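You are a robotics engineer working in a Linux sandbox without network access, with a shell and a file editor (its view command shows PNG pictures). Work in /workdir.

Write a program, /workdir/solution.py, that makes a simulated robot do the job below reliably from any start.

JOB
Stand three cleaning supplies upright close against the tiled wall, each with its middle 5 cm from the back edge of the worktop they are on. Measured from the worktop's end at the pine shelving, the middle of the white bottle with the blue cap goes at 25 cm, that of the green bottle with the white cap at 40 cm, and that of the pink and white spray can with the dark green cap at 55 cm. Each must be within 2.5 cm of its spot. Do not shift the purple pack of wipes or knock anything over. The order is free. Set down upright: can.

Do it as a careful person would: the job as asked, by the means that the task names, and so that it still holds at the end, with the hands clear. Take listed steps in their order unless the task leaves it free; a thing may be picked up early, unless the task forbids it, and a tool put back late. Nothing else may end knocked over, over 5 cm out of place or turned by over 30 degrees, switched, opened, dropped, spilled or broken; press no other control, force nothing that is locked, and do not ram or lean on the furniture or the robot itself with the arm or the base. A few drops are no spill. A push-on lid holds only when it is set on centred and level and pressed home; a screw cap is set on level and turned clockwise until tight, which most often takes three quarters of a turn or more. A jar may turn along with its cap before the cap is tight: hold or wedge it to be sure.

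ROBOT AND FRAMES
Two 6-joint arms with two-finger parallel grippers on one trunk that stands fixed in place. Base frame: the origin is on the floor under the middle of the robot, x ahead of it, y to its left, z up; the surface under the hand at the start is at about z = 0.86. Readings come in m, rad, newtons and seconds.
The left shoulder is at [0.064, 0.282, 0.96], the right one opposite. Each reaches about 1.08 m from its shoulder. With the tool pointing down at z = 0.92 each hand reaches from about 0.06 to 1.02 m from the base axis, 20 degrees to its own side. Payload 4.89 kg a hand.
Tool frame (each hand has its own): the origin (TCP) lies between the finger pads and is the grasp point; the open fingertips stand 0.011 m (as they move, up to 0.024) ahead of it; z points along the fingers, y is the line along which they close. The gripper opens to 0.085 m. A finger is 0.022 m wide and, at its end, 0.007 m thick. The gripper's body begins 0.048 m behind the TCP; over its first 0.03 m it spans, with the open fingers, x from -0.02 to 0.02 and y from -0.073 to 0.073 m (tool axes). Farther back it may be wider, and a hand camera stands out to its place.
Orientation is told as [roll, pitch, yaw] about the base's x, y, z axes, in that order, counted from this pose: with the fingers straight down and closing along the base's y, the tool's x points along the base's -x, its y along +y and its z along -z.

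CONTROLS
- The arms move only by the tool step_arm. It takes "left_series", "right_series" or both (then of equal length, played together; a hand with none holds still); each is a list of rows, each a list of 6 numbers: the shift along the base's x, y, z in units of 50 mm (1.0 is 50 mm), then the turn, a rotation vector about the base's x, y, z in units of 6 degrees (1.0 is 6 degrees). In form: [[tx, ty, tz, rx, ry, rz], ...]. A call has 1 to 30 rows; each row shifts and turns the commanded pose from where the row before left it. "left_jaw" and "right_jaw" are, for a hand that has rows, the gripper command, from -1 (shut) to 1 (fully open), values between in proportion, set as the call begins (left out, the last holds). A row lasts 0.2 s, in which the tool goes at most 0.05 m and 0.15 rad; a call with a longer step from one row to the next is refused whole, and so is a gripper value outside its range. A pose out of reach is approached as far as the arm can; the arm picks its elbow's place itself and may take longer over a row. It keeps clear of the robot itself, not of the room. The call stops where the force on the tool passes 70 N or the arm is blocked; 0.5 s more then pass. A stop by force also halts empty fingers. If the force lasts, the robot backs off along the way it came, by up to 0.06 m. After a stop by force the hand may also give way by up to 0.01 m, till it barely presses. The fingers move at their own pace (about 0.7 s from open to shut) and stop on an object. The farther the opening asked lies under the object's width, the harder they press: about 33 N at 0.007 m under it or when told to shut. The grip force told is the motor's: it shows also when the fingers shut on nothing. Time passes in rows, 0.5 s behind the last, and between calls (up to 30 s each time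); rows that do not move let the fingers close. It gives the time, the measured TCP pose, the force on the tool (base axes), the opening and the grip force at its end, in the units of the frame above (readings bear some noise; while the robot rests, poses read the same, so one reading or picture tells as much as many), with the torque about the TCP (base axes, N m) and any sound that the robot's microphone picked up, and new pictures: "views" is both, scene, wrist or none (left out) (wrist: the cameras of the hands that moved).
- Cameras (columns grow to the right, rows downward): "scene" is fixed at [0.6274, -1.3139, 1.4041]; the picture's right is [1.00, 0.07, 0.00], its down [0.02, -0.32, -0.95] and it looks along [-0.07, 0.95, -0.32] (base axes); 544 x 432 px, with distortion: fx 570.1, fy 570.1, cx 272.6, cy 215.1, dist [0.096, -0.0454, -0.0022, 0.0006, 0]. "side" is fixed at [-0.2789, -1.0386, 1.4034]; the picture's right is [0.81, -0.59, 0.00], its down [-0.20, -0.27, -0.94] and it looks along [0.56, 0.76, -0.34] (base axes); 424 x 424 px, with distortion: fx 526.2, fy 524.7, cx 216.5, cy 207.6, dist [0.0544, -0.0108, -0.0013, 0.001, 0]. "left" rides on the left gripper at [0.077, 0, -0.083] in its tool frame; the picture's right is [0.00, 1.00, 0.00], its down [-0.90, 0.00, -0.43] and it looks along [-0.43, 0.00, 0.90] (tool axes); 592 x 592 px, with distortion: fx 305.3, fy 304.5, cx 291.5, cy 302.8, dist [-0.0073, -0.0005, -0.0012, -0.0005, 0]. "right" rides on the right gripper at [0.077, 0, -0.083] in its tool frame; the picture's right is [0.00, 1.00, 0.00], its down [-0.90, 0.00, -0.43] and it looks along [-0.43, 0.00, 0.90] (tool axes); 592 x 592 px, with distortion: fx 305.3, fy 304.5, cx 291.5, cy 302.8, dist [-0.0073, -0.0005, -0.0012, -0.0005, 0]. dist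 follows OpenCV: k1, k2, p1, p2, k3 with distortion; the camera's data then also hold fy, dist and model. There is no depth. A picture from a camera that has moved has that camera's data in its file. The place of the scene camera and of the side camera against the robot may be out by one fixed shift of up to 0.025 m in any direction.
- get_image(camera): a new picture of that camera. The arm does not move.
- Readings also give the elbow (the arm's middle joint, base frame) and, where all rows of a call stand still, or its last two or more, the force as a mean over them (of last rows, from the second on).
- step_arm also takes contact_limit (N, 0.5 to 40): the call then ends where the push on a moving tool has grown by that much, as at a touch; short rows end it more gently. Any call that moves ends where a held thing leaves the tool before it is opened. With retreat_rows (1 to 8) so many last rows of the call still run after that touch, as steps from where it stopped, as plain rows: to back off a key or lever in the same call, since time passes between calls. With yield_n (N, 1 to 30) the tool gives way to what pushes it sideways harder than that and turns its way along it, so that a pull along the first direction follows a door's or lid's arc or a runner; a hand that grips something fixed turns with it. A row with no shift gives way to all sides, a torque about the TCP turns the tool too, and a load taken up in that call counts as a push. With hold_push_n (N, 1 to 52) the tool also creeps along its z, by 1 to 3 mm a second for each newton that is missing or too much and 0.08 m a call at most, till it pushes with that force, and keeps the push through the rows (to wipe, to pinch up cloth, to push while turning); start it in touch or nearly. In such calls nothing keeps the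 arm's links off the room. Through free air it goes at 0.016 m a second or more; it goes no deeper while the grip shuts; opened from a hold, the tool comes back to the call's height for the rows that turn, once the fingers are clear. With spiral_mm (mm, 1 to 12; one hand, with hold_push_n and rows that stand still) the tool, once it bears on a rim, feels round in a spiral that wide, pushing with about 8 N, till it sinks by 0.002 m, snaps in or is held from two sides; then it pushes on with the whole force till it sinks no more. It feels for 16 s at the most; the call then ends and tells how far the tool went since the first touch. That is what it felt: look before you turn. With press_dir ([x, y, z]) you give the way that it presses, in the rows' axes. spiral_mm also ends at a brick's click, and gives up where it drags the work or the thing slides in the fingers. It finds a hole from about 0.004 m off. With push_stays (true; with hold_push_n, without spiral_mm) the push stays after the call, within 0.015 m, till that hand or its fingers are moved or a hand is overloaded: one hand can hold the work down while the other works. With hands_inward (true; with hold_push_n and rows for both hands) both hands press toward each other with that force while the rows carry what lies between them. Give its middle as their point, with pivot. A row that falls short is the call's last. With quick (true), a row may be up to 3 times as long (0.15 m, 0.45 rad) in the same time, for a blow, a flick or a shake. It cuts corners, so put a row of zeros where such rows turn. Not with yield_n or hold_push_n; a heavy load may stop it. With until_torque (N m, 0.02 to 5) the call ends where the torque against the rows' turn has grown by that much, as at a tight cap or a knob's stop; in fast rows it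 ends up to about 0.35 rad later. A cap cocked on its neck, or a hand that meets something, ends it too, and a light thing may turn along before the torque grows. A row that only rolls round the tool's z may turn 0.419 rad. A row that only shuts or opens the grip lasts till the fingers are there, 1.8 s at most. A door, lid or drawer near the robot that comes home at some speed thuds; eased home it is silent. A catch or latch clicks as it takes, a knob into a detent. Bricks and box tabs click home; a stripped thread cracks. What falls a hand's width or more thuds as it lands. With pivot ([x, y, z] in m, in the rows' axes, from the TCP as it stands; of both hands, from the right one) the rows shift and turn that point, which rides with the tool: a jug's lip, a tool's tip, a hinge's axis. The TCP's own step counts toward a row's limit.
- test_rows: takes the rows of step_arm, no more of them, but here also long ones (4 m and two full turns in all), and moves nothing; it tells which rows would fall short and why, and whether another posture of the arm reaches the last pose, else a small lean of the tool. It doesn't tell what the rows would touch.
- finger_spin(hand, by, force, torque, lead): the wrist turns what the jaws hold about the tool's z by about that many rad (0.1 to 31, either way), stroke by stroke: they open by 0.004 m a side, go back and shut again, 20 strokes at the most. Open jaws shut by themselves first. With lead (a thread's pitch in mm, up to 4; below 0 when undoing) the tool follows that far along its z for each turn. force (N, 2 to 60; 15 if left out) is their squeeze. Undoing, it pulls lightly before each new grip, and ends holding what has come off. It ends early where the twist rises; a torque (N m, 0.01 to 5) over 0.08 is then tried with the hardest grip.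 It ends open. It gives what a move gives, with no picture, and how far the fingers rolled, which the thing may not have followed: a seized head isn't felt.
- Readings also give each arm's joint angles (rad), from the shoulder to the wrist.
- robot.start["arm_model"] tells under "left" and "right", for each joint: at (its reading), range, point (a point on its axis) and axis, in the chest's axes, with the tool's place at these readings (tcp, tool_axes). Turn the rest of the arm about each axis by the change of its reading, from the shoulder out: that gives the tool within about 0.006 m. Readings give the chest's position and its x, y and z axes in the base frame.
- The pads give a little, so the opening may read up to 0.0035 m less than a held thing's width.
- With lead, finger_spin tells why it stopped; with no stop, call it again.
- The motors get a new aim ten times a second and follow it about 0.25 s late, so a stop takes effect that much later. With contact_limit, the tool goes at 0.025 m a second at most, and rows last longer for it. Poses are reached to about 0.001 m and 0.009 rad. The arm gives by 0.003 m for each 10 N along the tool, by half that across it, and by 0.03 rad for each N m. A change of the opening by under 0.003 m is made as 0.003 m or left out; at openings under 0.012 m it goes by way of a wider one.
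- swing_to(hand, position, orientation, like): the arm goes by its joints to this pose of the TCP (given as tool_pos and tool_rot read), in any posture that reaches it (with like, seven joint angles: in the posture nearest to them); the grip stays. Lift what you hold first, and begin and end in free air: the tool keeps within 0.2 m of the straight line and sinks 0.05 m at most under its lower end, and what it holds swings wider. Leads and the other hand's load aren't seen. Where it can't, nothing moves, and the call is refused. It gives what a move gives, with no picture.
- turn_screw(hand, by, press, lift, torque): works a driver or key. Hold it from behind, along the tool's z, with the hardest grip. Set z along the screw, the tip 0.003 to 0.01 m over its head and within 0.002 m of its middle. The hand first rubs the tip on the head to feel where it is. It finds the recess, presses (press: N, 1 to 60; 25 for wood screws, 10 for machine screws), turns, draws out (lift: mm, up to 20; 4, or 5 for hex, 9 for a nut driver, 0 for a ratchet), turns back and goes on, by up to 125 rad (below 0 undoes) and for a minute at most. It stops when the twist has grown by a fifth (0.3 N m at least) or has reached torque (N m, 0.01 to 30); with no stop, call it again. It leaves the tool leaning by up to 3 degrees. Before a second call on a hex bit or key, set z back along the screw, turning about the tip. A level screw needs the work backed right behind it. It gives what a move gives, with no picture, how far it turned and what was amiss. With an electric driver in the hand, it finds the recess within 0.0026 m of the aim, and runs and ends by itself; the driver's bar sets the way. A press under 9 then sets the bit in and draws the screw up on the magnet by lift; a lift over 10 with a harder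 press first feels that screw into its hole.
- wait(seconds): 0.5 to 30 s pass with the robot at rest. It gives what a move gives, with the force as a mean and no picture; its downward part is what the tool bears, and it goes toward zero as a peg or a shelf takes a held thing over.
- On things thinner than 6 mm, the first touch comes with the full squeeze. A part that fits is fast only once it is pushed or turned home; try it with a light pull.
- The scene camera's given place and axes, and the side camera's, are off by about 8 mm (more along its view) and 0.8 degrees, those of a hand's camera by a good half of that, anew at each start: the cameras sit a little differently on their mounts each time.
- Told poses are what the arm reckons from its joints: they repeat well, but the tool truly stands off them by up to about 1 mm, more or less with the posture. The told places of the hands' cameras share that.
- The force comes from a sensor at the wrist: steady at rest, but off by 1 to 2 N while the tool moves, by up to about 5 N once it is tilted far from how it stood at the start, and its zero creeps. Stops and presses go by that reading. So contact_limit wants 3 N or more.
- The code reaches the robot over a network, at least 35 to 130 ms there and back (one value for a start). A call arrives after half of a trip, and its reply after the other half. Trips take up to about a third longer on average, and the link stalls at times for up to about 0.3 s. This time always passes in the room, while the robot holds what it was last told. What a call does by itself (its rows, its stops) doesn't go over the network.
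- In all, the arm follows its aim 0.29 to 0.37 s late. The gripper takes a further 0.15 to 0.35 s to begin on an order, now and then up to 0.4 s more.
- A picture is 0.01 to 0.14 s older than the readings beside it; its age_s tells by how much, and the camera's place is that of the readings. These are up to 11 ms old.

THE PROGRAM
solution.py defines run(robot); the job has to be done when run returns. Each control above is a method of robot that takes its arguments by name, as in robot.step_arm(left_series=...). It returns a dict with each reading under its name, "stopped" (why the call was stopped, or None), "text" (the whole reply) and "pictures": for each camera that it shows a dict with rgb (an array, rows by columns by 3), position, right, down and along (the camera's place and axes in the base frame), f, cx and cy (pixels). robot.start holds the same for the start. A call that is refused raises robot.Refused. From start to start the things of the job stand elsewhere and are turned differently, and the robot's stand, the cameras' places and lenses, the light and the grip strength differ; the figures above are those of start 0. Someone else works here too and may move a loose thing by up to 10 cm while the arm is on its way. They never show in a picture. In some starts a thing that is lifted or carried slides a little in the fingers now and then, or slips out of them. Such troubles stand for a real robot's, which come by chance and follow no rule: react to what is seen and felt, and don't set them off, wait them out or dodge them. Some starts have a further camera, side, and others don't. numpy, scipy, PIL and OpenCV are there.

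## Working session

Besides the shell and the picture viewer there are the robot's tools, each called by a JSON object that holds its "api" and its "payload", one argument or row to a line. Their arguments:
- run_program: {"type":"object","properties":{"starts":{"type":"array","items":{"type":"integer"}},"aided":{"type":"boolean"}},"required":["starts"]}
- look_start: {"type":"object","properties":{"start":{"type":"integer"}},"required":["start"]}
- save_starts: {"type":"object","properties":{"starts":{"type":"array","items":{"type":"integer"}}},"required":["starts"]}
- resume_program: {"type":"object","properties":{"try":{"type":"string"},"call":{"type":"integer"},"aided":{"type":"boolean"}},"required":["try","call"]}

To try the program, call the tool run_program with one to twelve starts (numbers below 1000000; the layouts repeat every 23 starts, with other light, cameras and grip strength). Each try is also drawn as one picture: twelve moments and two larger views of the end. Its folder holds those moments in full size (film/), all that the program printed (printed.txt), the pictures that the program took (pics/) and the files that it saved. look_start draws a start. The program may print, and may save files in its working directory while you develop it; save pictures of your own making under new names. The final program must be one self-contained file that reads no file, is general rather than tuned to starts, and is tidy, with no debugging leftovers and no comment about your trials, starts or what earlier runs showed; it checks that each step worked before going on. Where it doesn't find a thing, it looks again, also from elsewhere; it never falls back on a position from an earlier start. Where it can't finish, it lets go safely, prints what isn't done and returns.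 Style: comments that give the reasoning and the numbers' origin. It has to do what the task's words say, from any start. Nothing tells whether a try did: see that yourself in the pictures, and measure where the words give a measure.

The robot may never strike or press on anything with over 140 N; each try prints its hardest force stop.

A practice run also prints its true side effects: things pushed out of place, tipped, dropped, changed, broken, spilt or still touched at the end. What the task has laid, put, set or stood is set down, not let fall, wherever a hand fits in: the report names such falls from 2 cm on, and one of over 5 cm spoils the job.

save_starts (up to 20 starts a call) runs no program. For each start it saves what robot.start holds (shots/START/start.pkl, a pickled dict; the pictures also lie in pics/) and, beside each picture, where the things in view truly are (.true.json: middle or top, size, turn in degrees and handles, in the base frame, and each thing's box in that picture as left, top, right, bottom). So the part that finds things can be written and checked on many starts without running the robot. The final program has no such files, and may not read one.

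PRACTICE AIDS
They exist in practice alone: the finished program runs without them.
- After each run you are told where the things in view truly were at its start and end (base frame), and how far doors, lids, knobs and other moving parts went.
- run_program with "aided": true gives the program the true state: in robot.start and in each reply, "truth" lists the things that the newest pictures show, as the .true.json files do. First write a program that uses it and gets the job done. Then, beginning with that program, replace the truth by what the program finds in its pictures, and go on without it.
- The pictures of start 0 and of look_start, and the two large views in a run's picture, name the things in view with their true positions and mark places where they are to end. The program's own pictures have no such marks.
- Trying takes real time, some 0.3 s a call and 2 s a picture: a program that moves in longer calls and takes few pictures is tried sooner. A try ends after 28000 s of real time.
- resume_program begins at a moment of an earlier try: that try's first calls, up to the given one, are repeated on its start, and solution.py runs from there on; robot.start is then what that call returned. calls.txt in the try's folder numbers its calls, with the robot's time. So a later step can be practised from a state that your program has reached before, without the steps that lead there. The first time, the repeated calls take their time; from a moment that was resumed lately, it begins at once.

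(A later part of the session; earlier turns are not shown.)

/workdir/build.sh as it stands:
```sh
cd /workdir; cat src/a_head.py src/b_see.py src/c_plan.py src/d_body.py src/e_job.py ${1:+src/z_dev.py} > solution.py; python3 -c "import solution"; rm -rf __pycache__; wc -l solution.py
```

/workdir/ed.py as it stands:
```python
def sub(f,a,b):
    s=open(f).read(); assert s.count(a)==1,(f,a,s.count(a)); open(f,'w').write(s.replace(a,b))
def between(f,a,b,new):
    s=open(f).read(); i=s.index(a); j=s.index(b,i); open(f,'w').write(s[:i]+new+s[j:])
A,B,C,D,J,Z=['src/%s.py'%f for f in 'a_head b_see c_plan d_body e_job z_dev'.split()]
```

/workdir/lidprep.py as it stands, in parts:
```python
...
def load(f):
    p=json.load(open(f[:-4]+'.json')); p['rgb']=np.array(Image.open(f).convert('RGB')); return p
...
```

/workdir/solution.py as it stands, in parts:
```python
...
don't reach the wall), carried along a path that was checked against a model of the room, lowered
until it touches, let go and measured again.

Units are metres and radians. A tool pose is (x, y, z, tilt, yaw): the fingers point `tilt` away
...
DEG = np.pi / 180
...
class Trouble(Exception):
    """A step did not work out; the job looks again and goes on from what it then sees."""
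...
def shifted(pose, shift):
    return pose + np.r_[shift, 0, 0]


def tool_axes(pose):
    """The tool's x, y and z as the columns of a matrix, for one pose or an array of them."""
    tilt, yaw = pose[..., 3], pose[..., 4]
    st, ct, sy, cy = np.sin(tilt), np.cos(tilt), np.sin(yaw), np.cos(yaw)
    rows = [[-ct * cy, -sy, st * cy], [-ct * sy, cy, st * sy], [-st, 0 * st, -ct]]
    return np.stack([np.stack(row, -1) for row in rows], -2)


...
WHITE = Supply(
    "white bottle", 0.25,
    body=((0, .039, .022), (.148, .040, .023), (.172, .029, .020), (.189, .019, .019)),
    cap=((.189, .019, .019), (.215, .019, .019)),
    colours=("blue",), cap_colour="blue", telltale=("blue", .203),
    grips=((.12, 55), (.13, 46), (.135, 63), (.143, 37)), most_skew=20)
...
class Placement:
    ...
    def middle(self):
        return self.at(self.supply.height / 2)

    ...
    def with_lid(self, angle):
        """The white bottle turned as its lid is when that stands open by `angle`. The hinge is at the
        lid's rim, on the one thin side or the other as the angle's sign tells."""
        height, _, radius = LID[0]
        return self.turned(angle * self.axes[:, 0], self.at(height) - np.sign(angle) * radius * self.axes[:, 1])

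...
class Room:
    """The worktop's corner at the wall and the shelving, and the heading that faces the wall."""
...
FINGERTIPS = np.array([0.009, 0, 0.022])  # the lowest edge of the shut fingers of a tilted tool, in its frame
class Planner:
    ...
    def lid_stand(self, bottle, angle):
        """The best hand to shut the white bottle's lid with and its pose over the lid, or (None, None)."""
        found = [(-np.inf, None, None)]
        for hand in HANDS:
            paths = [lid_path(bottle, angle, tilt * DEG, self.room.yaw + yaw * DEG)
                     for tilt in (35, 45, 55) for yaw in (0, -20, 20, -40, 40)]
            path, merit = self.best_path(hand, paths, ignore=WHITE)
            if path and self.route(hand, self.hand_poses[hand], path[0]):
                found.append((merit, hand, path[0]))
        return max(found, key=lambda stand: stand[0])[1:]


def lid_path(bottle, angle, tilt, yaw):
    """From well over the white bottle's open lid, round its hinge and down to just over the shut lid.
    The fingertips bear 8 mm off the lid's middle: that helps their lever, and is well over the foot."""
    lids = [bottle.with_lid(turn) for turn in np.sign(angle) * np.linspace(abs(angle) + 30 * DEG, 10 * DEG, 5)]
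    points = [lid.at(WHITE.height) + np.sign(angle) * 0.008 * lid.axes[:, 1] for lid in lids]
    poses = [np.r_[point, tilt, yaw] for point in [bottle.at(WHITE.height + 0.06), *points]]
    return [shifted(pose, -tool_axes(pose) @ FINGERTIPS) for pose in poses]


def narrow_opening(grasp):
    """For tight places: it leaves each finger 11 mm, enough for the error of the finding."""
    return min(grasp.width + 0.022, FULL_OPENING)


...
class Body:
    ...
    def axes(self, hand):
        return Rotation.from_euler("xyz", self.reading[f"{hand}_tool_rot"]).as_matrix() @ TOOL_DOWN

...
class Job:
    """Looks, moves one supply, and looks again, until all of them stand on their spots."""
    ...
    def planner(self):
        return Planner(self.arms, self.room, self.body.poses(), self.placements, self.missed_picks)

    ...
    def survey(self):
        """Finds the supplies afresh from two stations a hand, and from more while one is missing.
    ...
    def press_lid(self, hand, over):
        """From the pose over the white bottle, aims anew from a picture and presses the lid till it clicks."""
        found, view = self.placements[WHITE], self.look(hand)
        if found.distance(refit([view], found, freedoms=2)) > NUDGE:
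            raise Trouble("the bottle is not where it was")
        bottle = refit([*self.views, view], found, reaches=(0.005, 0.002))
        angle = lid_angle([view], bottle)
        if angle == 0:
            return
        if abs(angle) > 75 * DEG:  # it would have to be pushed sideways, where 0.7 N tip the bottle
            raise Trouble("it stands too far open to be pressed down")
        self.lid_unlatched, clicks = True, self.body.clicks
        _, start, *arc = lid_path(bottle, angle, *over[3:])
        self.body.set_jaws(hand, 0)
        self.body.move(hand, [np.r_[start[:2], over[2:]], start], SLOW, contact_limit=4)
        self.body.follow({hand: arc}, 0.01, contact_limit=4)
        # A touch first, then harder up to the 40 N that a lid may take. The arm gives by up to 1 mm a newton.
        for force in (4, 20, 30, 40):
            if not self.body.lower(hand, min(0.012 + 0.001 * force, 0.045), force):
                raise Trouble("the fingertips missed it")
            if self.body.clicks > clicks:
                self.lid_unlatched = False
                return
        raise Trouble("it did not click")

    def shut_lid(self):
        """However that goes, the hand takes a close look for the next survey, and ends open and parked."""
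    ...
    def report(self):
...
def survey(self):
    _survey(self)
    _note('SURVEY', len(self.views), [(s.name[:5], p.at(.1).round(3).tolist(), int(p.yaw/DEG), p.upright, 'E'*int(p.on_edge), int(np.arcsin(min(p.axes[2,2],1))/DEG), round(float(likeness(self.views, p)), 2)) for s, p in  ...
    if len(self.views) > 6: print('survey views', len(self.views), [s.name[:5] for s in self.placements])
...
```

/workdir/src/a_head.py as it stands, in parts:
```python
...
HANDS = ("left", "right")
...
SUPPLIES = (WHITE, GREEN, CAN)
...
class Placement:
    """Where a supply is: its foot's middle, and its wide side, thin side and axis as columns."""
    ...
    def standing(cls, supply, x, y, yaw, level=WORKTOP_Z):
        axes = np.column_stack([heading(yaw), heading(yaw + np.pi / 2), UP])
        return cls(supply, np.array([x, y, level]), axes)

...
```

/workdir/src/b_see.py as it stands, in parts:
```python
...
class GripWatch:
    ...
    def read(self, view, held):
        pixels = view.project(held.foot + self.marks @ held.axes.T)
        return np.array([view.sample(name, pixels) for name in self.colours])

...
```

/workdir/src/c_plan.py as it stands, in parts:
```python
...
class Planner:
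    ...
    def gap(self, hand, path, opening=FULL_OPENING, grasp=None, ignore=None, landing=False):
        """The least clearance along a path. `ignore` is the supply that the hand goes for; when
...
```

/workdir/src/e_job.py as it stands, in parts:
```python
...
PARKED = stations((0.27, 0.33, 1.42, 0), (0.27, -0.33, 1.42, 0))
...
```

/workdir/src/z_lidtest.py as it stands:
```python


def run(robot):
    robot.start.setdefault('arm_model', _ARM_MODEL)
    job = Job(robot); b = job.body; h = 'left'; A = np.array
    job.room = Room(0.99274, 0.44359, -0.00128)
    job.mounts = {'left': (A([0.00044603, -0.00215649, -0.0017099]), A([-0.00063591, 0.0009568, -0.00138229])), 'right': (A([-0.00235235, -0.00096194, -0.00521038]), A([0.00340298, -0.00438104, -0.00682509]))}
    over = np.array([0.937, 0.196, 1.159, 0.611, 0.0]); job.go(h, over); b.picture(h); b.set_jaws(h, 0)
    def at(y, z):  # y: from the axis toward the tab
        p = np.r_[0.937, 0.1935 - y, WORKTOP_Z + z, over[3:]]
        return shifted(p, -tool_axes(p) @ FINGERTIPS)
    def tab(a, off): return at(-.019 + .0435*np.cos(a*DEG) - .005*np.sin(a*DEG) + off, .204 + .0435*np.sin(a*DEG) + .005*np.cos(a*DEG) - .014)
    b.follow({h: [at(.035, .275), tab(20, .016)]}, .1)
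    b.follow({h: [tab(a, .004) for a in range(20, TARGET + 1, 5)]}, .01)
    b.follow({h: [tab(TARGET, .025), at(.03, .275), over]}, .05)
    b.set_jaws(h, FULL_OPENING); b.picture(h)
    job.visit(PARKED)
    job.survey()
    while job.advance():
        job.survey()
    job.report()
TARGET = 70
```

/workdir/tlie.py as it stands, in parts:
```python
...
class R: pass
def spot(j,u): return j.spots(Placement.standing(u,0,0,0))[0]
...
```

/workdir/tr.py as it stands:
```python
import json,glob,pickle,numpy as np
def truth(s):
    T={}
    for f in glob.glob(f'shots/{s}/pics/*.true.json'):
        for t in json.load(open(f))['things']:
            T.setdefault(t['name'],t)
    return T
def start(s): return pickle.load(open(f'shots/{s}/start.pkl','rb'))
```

```bash
cd /workdir && python3 - <<'E'
from ed import *
between(C,'def lid_path(','def narrow_opening','''def lid_path(bottle, angle, tilt, yaw):
    """From well over the white bottle's open lid, round its hinge and down to just over the shut lid.
    The fingertips bear 8 mm off the lid's middle: that helps their lever, and is well over the foot.
    On a steep lid they bear with their side, which is a finger's 7 mm from their middle."""
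    points, side = [bottle.at(WHITE.height + 0.06)], np.sign(angle)
    for turn in np.linspace(abs(angle) + 30 * DEG, 10 * DEG, 6):
        lid = bottle.with_lid(side * turn)
        points.append(lid.at(WHITE.height + 0.007 * np.sin(turn)) + side * 0.008 * lid.axes[:, 1])
    poses = [np.r_[point, tilt, yaw] for point in points]
    return [shifted(pose, -tool_axes(pose) @ FINGERTIPS) for pose in poses]


''')
sub(J,'''        if abs(angle) > 75 * DEG:  # it would have to be pushed sideways, where 0.7 N tip the bottle
            raise Trouble("it stands too far open to be pressed down")''','''        if abs(angle) > 102 * DEG:  # it would overhang the fingertips' way down
            raise Trouble("it stands too far open")''')
E
sh build.sh dev; cat src/z_lidtest.py >> solution.py
```

```text
1589 solution.py
```

{"api": "resume_program", "payload": {
  "try": "020_start1017",
  "call": 285
}}

```text
start 1017: the program ran to its end; ended at 764 s after 44 calls; force stops 0; side effects: none; picture: runs/026_start1017/film.png
truly, at the start (base frame, m): cream cleaner middle [0.463, 0.246, 0.963], turned 0.0 degrees; kitchen unit worktop top [0.591, -0.203, 0.86], turned -90.0 degrees; washing-up liquid middle [0.293, 0.178, 0.972], turned 0.0 degrees; air freshener can middle [0.228, -0.119, 0.957], turned 71.0 degrees; pack of floor wipes middle [0.337, -0.414, 0.886], turned -171.0 degrees; cream cleaner flip lid middle [0.463, 0.246, 1.07], turned to -0.0 degrees (shut 0.0, open 150.0); wooden scrubbing brush middle [0.54, 0.28, 0.907], turned 0.0 degrees; steel scourer middle [0.64, -0.23, 0.877]; sponge middle [0.53, -0.17, 0.876]; vinegar bowl middle [0.55, -0.34, 0.894], turned 0.0 degrees; water jug middle [0.78, -0.34, 0.965], turned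 -160.0 degrees; water mister button middle [0.734, 0.371, 0.981], slid to -0.0 (shut 0.0, open 0.004); water mister cap middle [0.734, 0.371, 0.978], turned -70.0 degrees; vinegar mister cap middle [0.703, 0.42, 0.978], turned -70.0 degrees; towel roll middle [0.616, 0.53, 1.051]; soap mister cap middle [0.75, 0.428, 0.978], turned -70.0 degrees
truly, at the end (base frame, m): cream cleaner middle [0.937, 0.193, 0.963], turned 1.0 degrees; kitchen unit worktop top [0.591, -0.203, 0.86], turned -90.0 degrees; washing-up liquid middle [0.939, 0.044, 0.972], turned -179.0 degrees; air freshener can middle [0.937, -0.106, 0.957], turned 43.0 degrees; pack of floor wipes middle [0.337, -0.414, 0.886], turned -171.0 degrees; sesame jar middle [0.582, 0.568, 1.544], turned -90.0 degrees; sign slider middle [0.592, 0.573, 1.278], slid to 0.0 (shut 0.0, open 0.058)
truly, parts that move: cream cleaner flip lid turns from 0 (shut) to 150 (open) degrees: -0 at the start, -0 to 87.2 on the way, -0 at the end; water mister button slides from 0 (shut) to 4 (open) mm: -0 at the start, -0 to -0 on the way, -0 at the end; sign slider slides from 0 (shut) to 58 (open) mm: 0 at the start, 0 to 0 on the way, 0 at the end; soap mister button slides from 0 (shut) to 4 (open) mm: -0 at the start, -0 to -0 on the way, -0 at the end; vinegar mister button slides from 0 (shut) to 4 (open) mm: -0 at the start, -0 to -0 on the way, -0 at the end
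  lid -85 from 4 views
  lid -85 from 4 views
  lid -85 from 1 views
  press 4 True z 1.1043 -> 1.1030 clicks 0
  stop t=729 stopped in row 12 (left hand): the force on the tool changed by as muc
  press 20 True z 1.1030 -> 1.1007 clicks 1
Done: the white bottle stands 5 mm from its spot.
Done: the green bottle stands 5 mm from its spot.
Done: the spray can stands 4 mm from its spot.
```

```bash
cd /workdir && sh build.sh dev; sed 's/TARGET = 70/TARGET = 85/' src/z_lidtest.py >> solution.py; wc -l runs/020_start65444/calls.txt runs/020_start1003/calls.txt
cat > mkforce.py <<'E'
import sys,pickle,numpy as np
m,room,_=pickle.load(open(f'runs/{sys.argv[1]}/prep.pkl','rb'))
print('''

def run(robot):
    global lid_angle
    robot.start.setdefault('arm_model', _ARM_MODEL)
    job = Job(robot); job.room = Room(*%r)
    job.mounts = {h: tuple(map(np.array, m)) for h, m in %r.items()}
    job.survey(); real = lid_angle
    for a in (30, -30):
        lid_angle = lambda views, bottle: a * DEG
        print(job.planner().lid_stand(job.placements[WHITE], a * DEG))
        job.shut_lid(); lid_angle = real
        job.survey(); job.report()
'''%([float(x) for x in room],{h:[a.tolist() for a in v] for h,v in m.items()}))
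E
```

```text
1589 solution.py
 170 runs/020_start65444/calls.txt
 122 runs/020_start1003/calls.txt
 292 total
```

{"api": "resume_program", "payload": {
  "try": "020_start1017",
  "call": 285
}}

```text
start 1017: the program ran to its end; ended at 768 s after 45 calls; force stops 0; side effects: none; picture: runs/027_start1017/film.png
truly, at the start (base frame, m): cream cleaner middle [0.463, 0.246, 0.963], turned 0.0 degrees; kitchen unit worktop top [0.591, -0.203, 0.86], turned -90.0 degrees; washing-up liquid middle [0.293, 0.178, 0.972], turned 0.0 degrees; air freshener can middle [0.228, -0.119, 0.957], turned 71.0 degrees; pack of floor wipes middle [0.337, -0.414, 0.886], turned -171.0 degrees; cream cleaner flip lid middle [0.463, 0.246, 1.07], turned to -0.0 degrees (shut 0.0, open 150.0); wooden scrubbing brush middle [0.54, 0.28, 0.907], turned 0.0 degrees; steel scourer middle [0.64, -0.23, 0.877]; sponge middle [0.53, -0.17, 0.876]; vinegar bowl middle [0.55, -0.34, 0.894], turned 0.0 degrees; water jug middle [0.78, -0.34, 0.965], turned -160.0 degrees; water mister button middle [0.734, 0.371, 0.981], slid to -0.0 (shut 0.0, open 0.004); water mister cap middle [0.734, 0.371, 0.978], turned -70.0 degrees; vinegar mister cap middle [0.703, 0.42, 0.978], turned -70.0 degrees; towel roll middle [0.616, 0.53, 1.051]; soap mister cap middle [0.75, 0.428, 0.978], turned -70.0 degrees
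truly, at the end (base frame, m): cream cleaner middle [0.937, 0.193, 0.963], turned 1.0 degrees; kitchen unit worktop top [0.591, -0.203, 0.86], turned -90.0 degrees; washing-up liquid middle [0.939, 0.044, 0.972], turned -179.0 degrees; air freshener can middle [0.937, -0.106, 0.957], turned 43.0 degrees; pack of floor wipes middle [0.337, -0.414, 0.886], turned -171.0 degrees; sesame jar middle [0.582, 0.568, 1.544], turned -90.0 degrees; sign slider middle [0.592, 0.573, 1.278], slid to 0.0 (shut 0.0, open 0.058)
truly, parts that move: cream cleaner flip lid turns from 0 (shut) to 150 (open) degrees: -0 at the start, -0 to 137 on the way, -0 at the end; water mister button slides from 0 (shut) to 4 (open) mm: -0 at the start, -0 to -0 on the way, -0 at the end; sign slider slides from 0 (shut) to 58 (open) mm: 0 at the start, 0 to 0 on the way, 0 at the end; soap mister button slides from 0 (shut) to 4 (open) mm: -0 at the start, -0 to -0 on the way, -0 at the end; vinegar mister button slides from 0 (shut) to 4 (open) mm: -0 at the start, -0 to -0 on the way, -0 at the end
  lid -100 from 4 views
  lid -100 from 4 views
  lid -95 from 1 views
  press 4 True z 1.1025 -> 1.1017 clicks 0
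  stop t=734 stopped in row 12 (left hand): the force on the tool changed by as muc
  press 20 True z 1.1017 -> 1.0993 clicks 1
Done: the white bottle stands 5 mm from its spot.
Done: the green bottle stands 5 mm from its spot.
Done: the spray can stands 4 mm from its spot.
```

```bash
cd /workdir && python3 - <<'E'
from ed import *
between(C,'def lid_path(','def narrow_opening','''def lid_path(bottle, angle, tilt, yaw):
    """From well over the white bottle's open lid down beside its hinge, and round that to just over the
    shut lid. The fingertips bear 8 mm off the lid's middle: that helps their lever, and is still over
    the foot. On a steep lid they bear with their side, which is a finger's 7 mm from their middle."""
    arc, side = [], np.sign(angle)
    for turn in np.linspace(abs(angle) + 30 * DEG, 10 * DEG, 6):
        lid = bottle.with_lid(side * turn)
        arc.append(lid.at(WHITE.height + 0.007 * np.sin(turn)) + side * 0.008 * lid.axes[:, 1])
    beside_lid = arc[0] - side * 0.012 * bottle.axes[:, 1]
    poses = [np.r_[point, tilt, yaw] for point in (bottle.at(WHITE.height + 0.06), beside_lid, *arc)]
    return [shifted(pose, -tool_axes(pose) @ FINGERTIPS) for pose in poses]


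''')
E
sh build.sh dev; sed 's/TARGET = 70/TARGET = 85/' src/z_lidtest.py >> solution.py
```

```text
1590 solution.py
```

{"api": "resume_program", "payload": {
  "try": "020_start1017",
  "call": 285
}}

```text
start 1017: the program ran to its end; ended at 769 s after 45 calls; force stops 0; side effects: none; picture: runs/028_start1017/film.png
truly, at the start (base frame, m): cream cleaner middle [0.463, 0.246, 0.963], turned 0.0 degrees; kitchen unit worktop top [0.591, -0.203, 0.86], turned -90.0 degrees; washing-up liquid middle [0.293, 0.178, 0.972], turned 0.0 degrees; air freshener can middle [0.228, -0.119, 0.957], turned 71.0 degrees; pack of floor wipes middle [0.337, -0.414, 0.886], turned -171.0 degrees; cream cleaner flip lid middle [0.463, 0.246, 1.07], turned to -0.0 degrees (shut 0.0, open 150.0); wooden scrubbing brush middle [0.54, 0.28, 0.907], turned 0.0 degrees; steel scourer middle [0.64, -0.23, 0.877]; sponge middle [0.53, -0.17, 0.876]; vinegar bowl middle [0.55, -0.34, 0.894], turned 0.0 degrees; water jug middle [0.78, -0.34, 0.965], turned -160.0 degrees; water mister button middle [0.734, 0.371, 0.981], slid to -0.0 (shut 0.0, open 0.004); water mister cap middle [0.734, 0.371, 0.978], turned -70.0 degrees; vinegar mister cap middle [0.703, 0.42, 0.978], turned -70.0 degrees; towel roll middle [0.616, 0.53, 1.051]; soap mister cap middle [0.75, 0.428, 0.978], turned -70.0 degrees
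truly, at the end (base frame, m): cream cleaner middle [0.937, 0.193, 0.963], turned 1.0 degrees; kitchen unit worktop top [0.591, -0.203, 0.86], turned -90.0 degrees; washing-up liquid middle [0.939, 0.044, 0.972], turned -179.0 degrees; air freshener can middle [0.937, -0.106, 0.957], turned 43.0 degrees; pack of floor wipes middle [0.337, -0.414, 0.886], turned -171.0 degrees; sesame jar middle [0.582, 0.568, 1.544], turned -90.0 degrees; sign slider middle [0.592, 0.573, 1.278], slid to 0.0 (shut 0.0, open 0.058)
truly, parts that move: cream cleaner flip lid turns from 0 (shut) to 150 (open) degrees: -0 at the start, -0 to 104.7 on the way, -0 at the end; water mister button slides from 0 (shut) to 4 (open) mm: -0 at the start, -0 to -0 on the way, -0 at the end; sign slider slides from 0 (shut) to 58 (open) mm: 0 at the start, 0 to 0 on the way, 0 at the end; soap mister button slides from 0 (shut) to 4 (open) mm: -0 at the start, -0 to -0 on the way, -0 at the end; vinegar mister button slides from 0 (shut) to 4 (open) mm: -0 at the start, -0 to -0 on the way, -0 at the end
  lid -100 from 4 views
  lid -100 from 4 views
  lid -95 from 1 views
  press 4 True z 1.1025 -> 1.1019 clicks 0
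  stop t=735 stopped in row 12 (left hand): the force on the tool changed by as muc
  press 20 True z 1.1019 -> 1.0995 clicks 1
Done: the white bottle stands 5 mm from its spot.
Done: the green bottle stands 5 mm from its spot.
Done: the spray can stands 4 mm from its spot.
```

```bash
cd /workdir && sh build.sh dev; python3 mkforce.py 020_start65444 >> solution.py; tail -14 solution.py | cut -c1-200
```

```text
1590 solution.py


def run(robot):
    global lid_angle
    robot.start.setdefault('arm_model', _ARM_MODEL)
    job = Job(robot); job.room = Room(*[1.0406174473753824, 0.3443621554303593, 0.0012000091477176482])
    job.mounts = {h: tuple(map(np.array, m)) for h, m in {'left': [[0.00016475888925654374, -0.0018843614792206037, -0.004700212705614131], [0.003308986338144368, -0.004807619101498252, 0.000730077679
    job.survey(); real = lid_angle
    for a in (30, -30):
        lid_angle = lambda views, bottle: a * DEG
        print(job.planner().lid_stand(job.placements[WHITE], a * DEG))
        job.shut_lid(); lid_angle = real
        job.survey(); job.report()
```

{"api": "resume_program", "payload": {
  "try": "020_start65444",
  "call": 170
}}

```text
start 65444: the program ran to its end; ended at 524 s after 47 calls; force stops 0; side effects: none; picture: runs/029_start65444/film.png
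truly, at the start (base frame, m): cream cleaner middle [0.318, 0.048, 0.963], turned 0.0 degrees; kitchen unit worktop top [0.641, -0.303, 0.86], turned -90.0 degrees; washing-up liquid middle [0.853, -0.149, 0.885], turned 150.0 degrees; air freshener can middle [0.442, -0.351, 0.957], turned -45.0 degrees; pack of floor wipes middle [0.354, -0.67, 0.886], turned 89.0 degrees; lid middle [0.442, -0.351, 1.05], turned -45.0 degrees; cream cleaner flip lid middle [0.318, 0.048, 1.07], turned to -0.0 degrees (shut 0.0, open 150.0); wooden scrubbing brush middle [0.59, 0.18, 0.907], turned 0.0 degrees; sponge middle [0.58, -0.27, 0.876]; steel scourer middle [0.69, -0.33, 0.877]; towel roll middle [0.666, 0.43, 1.051]; vinegar bowl middle [0.6, -0.44, 0.894], turned 0.0 degrees; vinegar mister cap middle [0.753, 0.32, 0.978], turned -70.0 degrees; water mister button middle [0.784, 0.271, 0.981], slid to -0.0 (shut 0.0, open 0.004); water mister cap middle [0.784, 0.271, 0.978], turned -70.0 degrees; soap mister button middle [0.8, 0.328, 0.981], slid to -0.0 (shut 0.0, open 0.004)
truly, at the end (base frame, m): cream cleaner middle [0.988, 0.093, 0.963], turned 30.0 degrees; kitchen unit worktop top [0.641, -0.303, 0.86], turned -90.0 degrees; washing-up liquid middle [0.99, -0.057, 0.972], turned -160.0 degrees; air freshener can middle [0.985, -0.206, 0.957], turned -19.0 degrees; pack of floor wipes middle [0.354, -0.67, 0.886], turned 89.0 degrees; sesame jar middle [0.632, 0.468, 1.544], turned -90.0 degrees
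truly, parts that move: cream cleaner flip lid turns from 0 (shut) to 150 (open) degrees: -0 at the start, -0 to -0 on the way, -0 at the end; water mister button slides from 0 (shut) to 4 (open) mm: -0 at the start, -0 to -0 on the way, -0 at the end; soap mister button slides from 0 (shut) to 4 (open) mm: -0 at the start, -0 to -0 on the way, -0 at the end; top kitchen unit drawer slides from 0 (shut) to 655 (open) mm: 0 at the start, 0 to 0 on the way, 0 at the end; second kitchen unit drawer slides from 0 (shut) to 655 (open) mm: 0 at the start, 0 to 0 on the way, 0 at the end; vinegar mister button slides from 0 (shut) to 4 (open) mm: -0 at the start, -0 to -0 on the way, -0 at the end
(None, None)
Done: the white bottle stands 3 mm from its spot.
Done: the green bottle stands 3 mm from its spot.
Done: the spray can stands 4 mm from its spot.
('left', array([0.97763912, 0.08758308, 1.15499105, 0.95993109, 0.35026586]))
  press 4 True z 1.0995 -> 1.0976 clicks 0
  stop t=481 stopped in row 11 (left hand): the force on the tool changed by as muc
  press 20 True z 1.0976 -> 1.0974 clicks 0
  stop t=485 stopped in row 16 (left hand): the force on the tool changed by as muc
  press 30 True z 1.0974 -> 1.0967 clicks 0
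  stop t=489 stopped in row 20 (left hand): the force on the tool changed by as muc
  press 40 True z 1.0967 -> 1.0961 clicks 0
The white bottle's lid is not shut yet: it did not click.
Done: the white bottle stands 3 mm from its spot.
Done: the green bottle stands 3 mm from its spot.
Done: the spray can stands 4 mm from its spot.
Not done: the white bottle's lid is not shut.
```

```bash
cd /workdir && cat > tpress2.py <<'E'
import sys; sys.argv=['x','k']
exec(open('tlie.py').read())
T=truth(9); w=T['kitchen unit worktop']['top']; r=R(); r.start=start(9)
j=Job(r); j.room=Room(1.0406,.3444,.0012); j.placements={u:spot(j,u) for u in SUPPLIES}
j.body.poses=lambda:dict(PARKED); p=j.planner()
b=Placement.standing(WHITE,.988,.093,30*DEG)
for a in (30,-30):
  for h in HANDS:
    for t in (45,55,65,75):
        out=[]
        for y in (-20,-10,0,10,20,30,40):
            g=p.gap(h,lid_path(b,a*DEG,t*DEG,y*DEG),ignore=WHITE)
            out.append('%6.3f%s'%(g,'R' if isinstance(p.last,tuple) else ' ' if g>=.025 else '%x'%np.argmin(p.last)))
        print(a,h[0],t,*out)
E
python3 tpress2.py
```

```text
30 l 45 -0.037a -0.017a  0.005a -0.012R -0.022R -0.044R -0.069R
30 l 55 -0.040a -0.018a  0.006a  0.0210  0.0000 -0.024R -0.052R
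30 l 65 -0.040a -0.018a  0.010a  0.015c  0.0130 -0.018R -0.041R
30 l 75 -0.045a -0.036c -0.036c -0.034c  0.002c -0.018R -0.044R
30 r 45 -0.102R -0.081R -0.064R -0.051R -0.043R -0.040R -0.043R
30 r 55 -0.081R -0.057R -0.037R -0.022R -0.018R -0.018R -0.018R
30 r 65 -0.068R -0.042R -0.019R -0.001R  0.0100  0.0109  0.0039
30 r 75 -0.067R -0.038R -0.018R  0.0090  0.0209  0.0129  0.0069
-30 l 45 -0.047a -0.029a -0.012a  0.0070 -0.018R -0.032R -0.057R
-30 l 55 -0.053a -0.028a -0.006a  0.015a  0.0150 -0.018R -0.037R
-30 l 65 -0.058a -0.028a -0.002a  0.015c  0.025   0.0040 -0.024R
-30 l 75 -0.061a -0.036c -0.036c -0.028c -0.010c  0.0060 -0.024R
-30 r 45 -0.102R -0.081R -0.064R -0.051R -0.043R -0.040R -0.043R
-30 r 55 -0.081R -0.057R -0.037R -0.022R -0.018R -0.018R -0.018R
-30 r 65 -0.068R -0.042R -0.019R -0.001R  0.0100  0.0140  0.0110
-30 r 75 -0.067R -0.038R -0.018R  0.0090  0.0220  0.025   0.0199
```

```bash
cd /workdir && python3 - <<'E'
from ed import *
sub(C,"for tilt in (35, 45, 55) for yaw in (0, -20, 20, -40, 40)]","for tilt in (35, 45, 55, 65) for yaw in sorted(range(-40, 41, 10), key=abs)]")
E
cat > tpress.py <<'E'
import sys; sys.argv=['x','k']
exec(open('tlie.py').read())
seen=set(); rng=np.random.default_rng(0)
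for s in range(23):
    T=truth(s); w=T['kitchen unit worktop']['top']; r=R(); r.start=start(s)
    if (key:=(round(w[0],2),round(w[1],2))) in seen: continue
    seen.add(key)
    j=Job(r); j.room=Room(w[0]+.4,w[1]+.65,0); j.placements={u:spot(j,u) for u in SUPPLIES}
    j.body.poses=lambda:dict(PARKED); out=[]
    for yaw,a in itertools.product((-40,0,30),(30,-30,95,-95)):
        b=Placement.standing(WHITE,*j.placements[WHITE].foot[:2]+rng.uniform(-.005,.005,2),yaw*DEG); p=j.planner()
        h,o=p.lid_stand(b,a*DEG)
        out.append(h and '%s%d/%d:%d'%(h[0],round(o[3]/DEG),round(o[4]/DEG),1e3*p.gap(h,lid_path(b,a*DEG,*o[3:]),ignore=WHITE)))
    print(s,'x%.2f y%.2f'%(j.room.x,j.room.y),*out,flush=True)
E
python3 tpress.py; sh build.sh dev; python3 mkforce.py 020_start65444 >> solution.py
```

```text
0 x0.99 y0.40 l35/10:25 l55/10:22 l45/10:25 None l45/10:25 l45/20:25 l35/10:25 l55/20:25 l55/0:20 l45/20:25 l55/0:21 l55/20:25
3 x0.99 y0.45 l35/0:25 l55/0:20 l35/0:25 l65/0:6 l35/0:25 l35/10:25 l35/0:25 l55/10:25 l45/0:25 l35/10:25 l55/0:17 l35/20:25
4 x1.04 y0.35 l55/10:25 l65/10:15 l55/10:25 l65/10:4 l55/10:25 l65/20:25 l55/10:25 l55/20:16 l55/10:24 l65/20:25 l65/10:13 l55/20:17
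12 x1.04 y0.45 l45/0:25 l55/0:25 l45/0:25 l65/0:6 l45/0:25 l45/10:25 l45/0:25 l45/20:25 l45/0:25 l45/10:25 l55/0:21 l55/10:25
13 x0.99 y0.60 l35/0:25 l55/0:22 l35/0:25 l65/0:8 l35/0:25 l35/0:25 l35/0:25 l35/10:25 l45/0:25 l35/0:25 l55/0:12 l35/10:25
14 x0.99 y0.35 r55/20:25 r65/10:12 l55/20:25 None r55/20:25 l65/20:25 l55/20:25 l55/30:25 r65/10:22 l65/20:25 r65/0:18 r65/20:25
1590 solution.py
```

{"api": "resume_program", "payload": {
  "try": "020_start65444",
  "call": 170
}}

```text
start 65444: the program ran to its end; ended at 570 s after 60 calls; force stops 0; side effects: none; picture: runs/030_start65444/film.png
truly, at the start (base frame, m): cream cleaner middle [0.318, 0.048, 0.963], turned 0.0 degrees; kitchen unit worktop top [0.641, -0.303, 0.86], turned -90.0 degrees; washing-up liquid middle [0.853, -0.149, 0.885], turned 150.0 degrees; air freshener can middle [0.442, -0.351, 0.957], turned -45.0 degrees; pack of floor wipes middle [0.354, -0.67, 0.886], turned 89.0 degrees; lid middle [0.442, -0.351, 1.05], turned -45.0 degrees; cream cleaner flip lid middle [0.318, 0.048, 1.07], turned to -0.0 degrees (shut 0.0, open 150.0); wooden scrubbing brush middle [0.59, 0.18, 0.907], turned 0.0 degrees; sponge middle [0.58, -0.27, 0.876]; steel scourer middle [0.69, -0.33, 0.877]; towel roll middle [0.666, 0.43, 1.051]; vinegar bowl middle [0.6, -0.44, 0.894], turned 0.0 degrees; vinegar mister cap middle [0.753, 0.32, 0.978], turned -70.0 degrees; water mister button middle [0.784, 0.271, 0.981], slid to -0.0 (shut 0.0, open 0.004); water mister cap middle [0.784, 0.271, 0.978], turned -70.0 degrees; soap mister button middle [0.8, 0.328, 0.981], slid to -0.0 (shut 0.0, open 0.004)
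truly, at the end (base frame, m): cream cleaner middle [0.988, 0.093, 0.963], turned 30.0 degrees; kitchen unit worktop top [0.641, -0.303, 0.86], turned -90.0 degrees; washing-up liquid middle [0.99, -0.057, 0.972], turned -160.0 degrees; air freshener can middle [0.985, -0.206, 0.957], turned -19.0 degrees; pack of floor wipes middle [0.354, -0.67, 0.886], turned 89.0 degrees; sesame jar middle [0.632, 0.468, 1.544], turned -90.0 degrees
truly, parts that move: cream cleaner flip lid turns from 0 (shut) to 150 (open) degrees: -0 at the start, -0 to -0 on the way, -0 at the end; water mister button slides from 0 (shut) to 4 (open) mm: -0 at the start, -0 to -0 on the way, -0 at the end; soap mister button slides from 0 (shut) to 4 (open) mm: -0 at the start, -0 to -0 on the way, -0 at the end; sign slider slides from 0 (shut) to 58 (open) mm: 0 at the start, 0 to 0 on the way, 0 at the end; vinegar mister button slides from 0 (shut) to 4 (open) mm: -0 at the start, -0 to -0 on the way, -0 at the end
('left', array([0.97638413, 0.0893401 , 1.15499105, 0.95993109, 0.17573293]))
  press 4 True z 1.1008 -> 1.0974 clicks 0
  stop t=457 stopped in row 11 (left hand): the force on the tool changed by as muc
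  press 20 True z 1.0974 -> 1.0972 clicks 0
  stop t=461 stopped in row 17 (left hand): the force on the tool changed by as muc
  press 30 True z 1.0972 -> 1.0967 clicks 0
  stop t=466 stopped in row 21 (left hand): the force on the tool changed by as muc
  press 40 True z 1.0967 -> 1.0960 clicks 0
The white bottle's lid is not shut yet: it did not click.
Done: the white bottle stands 3 mm from its spot.
Done: the green bottle stands 3 mm from its spot.
Done: the spray can stands 4 mm from its spot.
Not done: the white bottle's lid is not shut.
('left', array([0.97394024, 0.0868888 , 1.15245437, 1.13446401, 0.35026586]))
  press 4 True z 1.0983 -> 1.0947 clicks 0
  stop t=527 stopped in row 11 (left hand): the force on the tool changed by as muc
  press 20 True z 1.0947 -> 1.0945 clicks 0
  stop t=531 stopped in row 15 (left hand): the force on the tool changed by as muc
  press 30 True z 1.0945 -> 1.0940 clicks 0
  stop t=535 stopped in row 20 (left hand): the force on the tool changed by as muc
  press 40 True z 1.0940 -> 1.0933 clicks 0
The white bottle's lid is not shut yet: it did not click.
Done: the white bottle stands 2 mm from its spot.
Done: the green bottle stands 3 mm from its spot.
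Done: the spray can stands 4 mm from its spot.
Not done: the white bottle's lid is not shut.
```

```bash
cd /workdir && python3 - <<'E'
from ed import *
sub(A,"until it touches, let go and measured again.\n","until it touches, let go and measured again. A flip lid that has popped open is pressed shut.\n")
E
sh build.sh; cp solution.py solution_v21.py; rm -rf src_v21; cp -r src src_v21; diff solution_v20.py solution.py; awk 'length>120' solution.py | wc -l; grep -nE "open\(|pickle|_LOG|truth|TARGET" solution.py; python3 -m pyflakes solution.py 2>&1 | head -5
python3 -c "
done={int(d.split('start')[1]) for d in __import__('os').listdir('runs')}
new=[8101,8206,8311,8416,8521,8626,8731,8836,8941,9046,9151,9256]
print([n for n in new if n in done],[n%23 for n in new])"
```

```text
1527 solution.py
6c6
< until it touches, let go and measured again.
---
> until it touches, let go and measured again. A flip lid that has popped open is pressed shut.
117a118
> LID = ((.204, .019, .019), (.215, .019, .019))  # rings of the flip lid, the top of the white bottle's cap
173a175,180
>     def with_lid(self, angle):
>         """The white bottle turned as its lid is when that stands open by `angle`. The hinge is at the
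>         lid's rim, on the one thin side or the other as the angle's sign tells."""
>         height, _, radius = LID[0]
>         return self.turned(angle * self.axes[:, 0], self.at(height) - np.sign(angle) * radius * self.axes[:, 1])
> 
466a474,482
> def lid_angle(views, bottle):
>     """How far the white bottle's lid stands open. In doubt it is shut."""
>     def score(angle):
>         corners = bottle.with_lid(angle).surface(LID)
>         return np.mean([view.contrast("blue", corners, 0.004) for view in views]) - 0.02 * abs(angle)
> 
>     return max(np.arange(-150, 151, 5) * DEG, key=score)
> 
> 
737a754
> FINGERTIPS = np.array([0.009, 0, 0.022])  # the lowest edge of the shut fingers of a tilted tool, in its frame
975a993,1016
>     def lid_stand(self, bottle, angle):
>         """The best hand to shut the white bottle's lid with and its pose over the lid, or (None, None)."""
>         found = [(-np.inf, None, None)]
>         for hand in HANDS:
>             paths = [lid_path(bottle, angle, tilt * DEG, self.room.yaw + yaw * DEG)
>                      for tilt in (35, 45, 55, 65) for yaw in sorted(range(-40, 41, 10), key=abs)]
>             path, merit = self.best_path(hand, paths, ignore=WHITE)
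>             if path and self.route(hand, self.hand_poses[hand], path[0]):
>                 found.append((merit, hand, path[0]))
>         return max(found, key=lambda stand: stand[0])[1:]
> 
> 
> def lid_path(bottle, angle, tilt, yaw):
>     """From well over the white bottle's open lid down beside its hinge, and round that to just over the
>     shut lid. The fingertips bear 8 mm off the lid's middle: that helps their lever, and is still over
>     the foot. On a steep lid they bear with their side, which is a finger's 7 mm from their middle."""
>     arc, side = [], np.sign(angle)
>     for turn in np.linspace(abs(angle) + 30 * DEG, 10 * DEG, 6):
>         lid = bottle.with_lid(side * turn)
>         arc.append(lid.at(WHITE.height + 0.007 * np.sin(turn)) + side * 0.008 * lid.axes[:, 1])
>     beside_lid = arc[0] - side * 0.012 * bottle.axes[:, 1]
>     poses = [np.r_[point, tilt, yaw] for point in (bottle.at(WHITE.height + 0.06), beside_lid, *arc)]
>     return [shifted(pose, -tool_axes(pose) @ FINGERTIPS) for pose in poses]
> 
1048a1090
>         self.clicks = 0  # how many the microphone has picked up
1069a1112
>         self.clicks += "click" in self.reading["text"]
1103,1105c1146,1148
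<     def lower(self, hand, distance):
<         """Sinks by at most `distance`; returns whether it ended on a touch. Rows of 1.5 mm keep
<         what the arm's lag adds to the 4 N of the touch to a few newtons."""
---
>     def lower(self, hand, distance, force=4):
>         """Sinks by at most `distance`; returns whether it ended on a touch of that force. Rows of
>         1.5 mm keep what the arm's lag adds to it to a few newtons."""
1108c1151
<         return any(self.step(**{f"{hand}_series": self.rows(hand, part)}, contact_limit=4)
---
>         return any(self.step(**{f"{hand}_series": self.rows(hand, part)}, contact_limit=force)
1157a1201
> MOST_LID_TRIES = 3
1168a1213
>         self.lid_tries, self.lid_unlatched = 0, False  # a lid that rests on its catch looks shut
1403a1449,1502
>     def seen_lid(self):
>         """How far the standing white bottle's lid shows open. It can pop when the bottle slips."""
>         bottle = self.placements.get(WHITE)
>         return lid_angle(self.views, bottle) if bottle and bottle.upright else 0
> 
>     def press_lid(self, hand, over):
>         """From the pose over the white bottle, aims anew from a picture and presses the lid till it clicks."""
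>         found, view = self.placements[WHITE], self.look(hand)
>         if found.distance(refit([view], found, freedoms=2)) > NUDGE:
>             raise Trouble("the bottle is not where it was")
>         bottle = refit([*self.views, view], found, reaches=(0.005, 0.002))
>         angle = lid_angle([view], bottle)
>         if angle == 0:
>             return
>         if abs(angle) > 102 * DEG:  # it would overhang the fingertips' way down
>             raise Trouble("it stands too far open")
>         self.lid_unlatched, clicks = True, self.body.clicks
>         _, start, *arc = lid_path(bottle, angle, *over[3:])
>         self.body.set_jaws(hand, 0)
>         self.body.move(hand, [np.r_[start[:2], over[2:]], start], SLOW, contact_limit=4)
>         self.body.follow({hand: arc}, 0.01, contact_limit=4)
>         # A touch first, then harder up to the 40 N that a lid may take. The arm gives by up to 1 mm a newton.
>         for force in (4, 20, 30, 40):
>             if not self.body.lower(hand, min(0.012 + 0.001 * force, 0.045), force):
>                 raise Trouble("the fingertips missed it")
>             if self.body.clicks > clicks:
>                 self.lid_unlatched = False
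>                 return
>         raise Trouble("it did not click")
> 
>     def shut_lid(self):
>         """However that goes, the hand takes a close look for the next survey, and ends open and parked."""
>         self.lid_tries += 1
>         hand, over = self.planner().lid_stand(self.placements[WHITE], self.seen_lid())
>         if hand and self.visit({hand: over}):
>             try:
>                 self.press_lid(hand, over)
>             except Trouble as trouble:
>                 print(f"The white bottle's lid is not shut yet: {trouble}.")
>             self.body.follow({hand: [np.r_[self.body.pose(hand)[:2], over[2:]], over]}, SLOW)
>             self.body.set_jaws(hand, FULL_OPENING)
>             self.close_views = [self.look(hand)]
>         self.visit(PARKED)
> 
>     def advance(self):
>         """Does the next thing that is left to do; returns False when there is none that can be done."""
>         if transfer := self.next_transfer():
>             self.perform(transfer)
>         elif self.seen_lid() and self.lid_tries < MOST_LID_TRIES:
>             self.shut_lid()
>         else:
>             return False
>         return True
> 
1414a1514,1515
>         if self.seen_lid() or self.lid_unlatched:
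>             print("Not done: the white bottle's lid is not shut.")
1422,1423c1523
<         while transfer := job.next_transfer():
<             job.perform(transfer)
---
>         while job.advance():
0
python3.13: No module named pyflakes
[] [5, 18, 8, 21, 11, 1, 14, 4, 17, 7, 20, 10]
```

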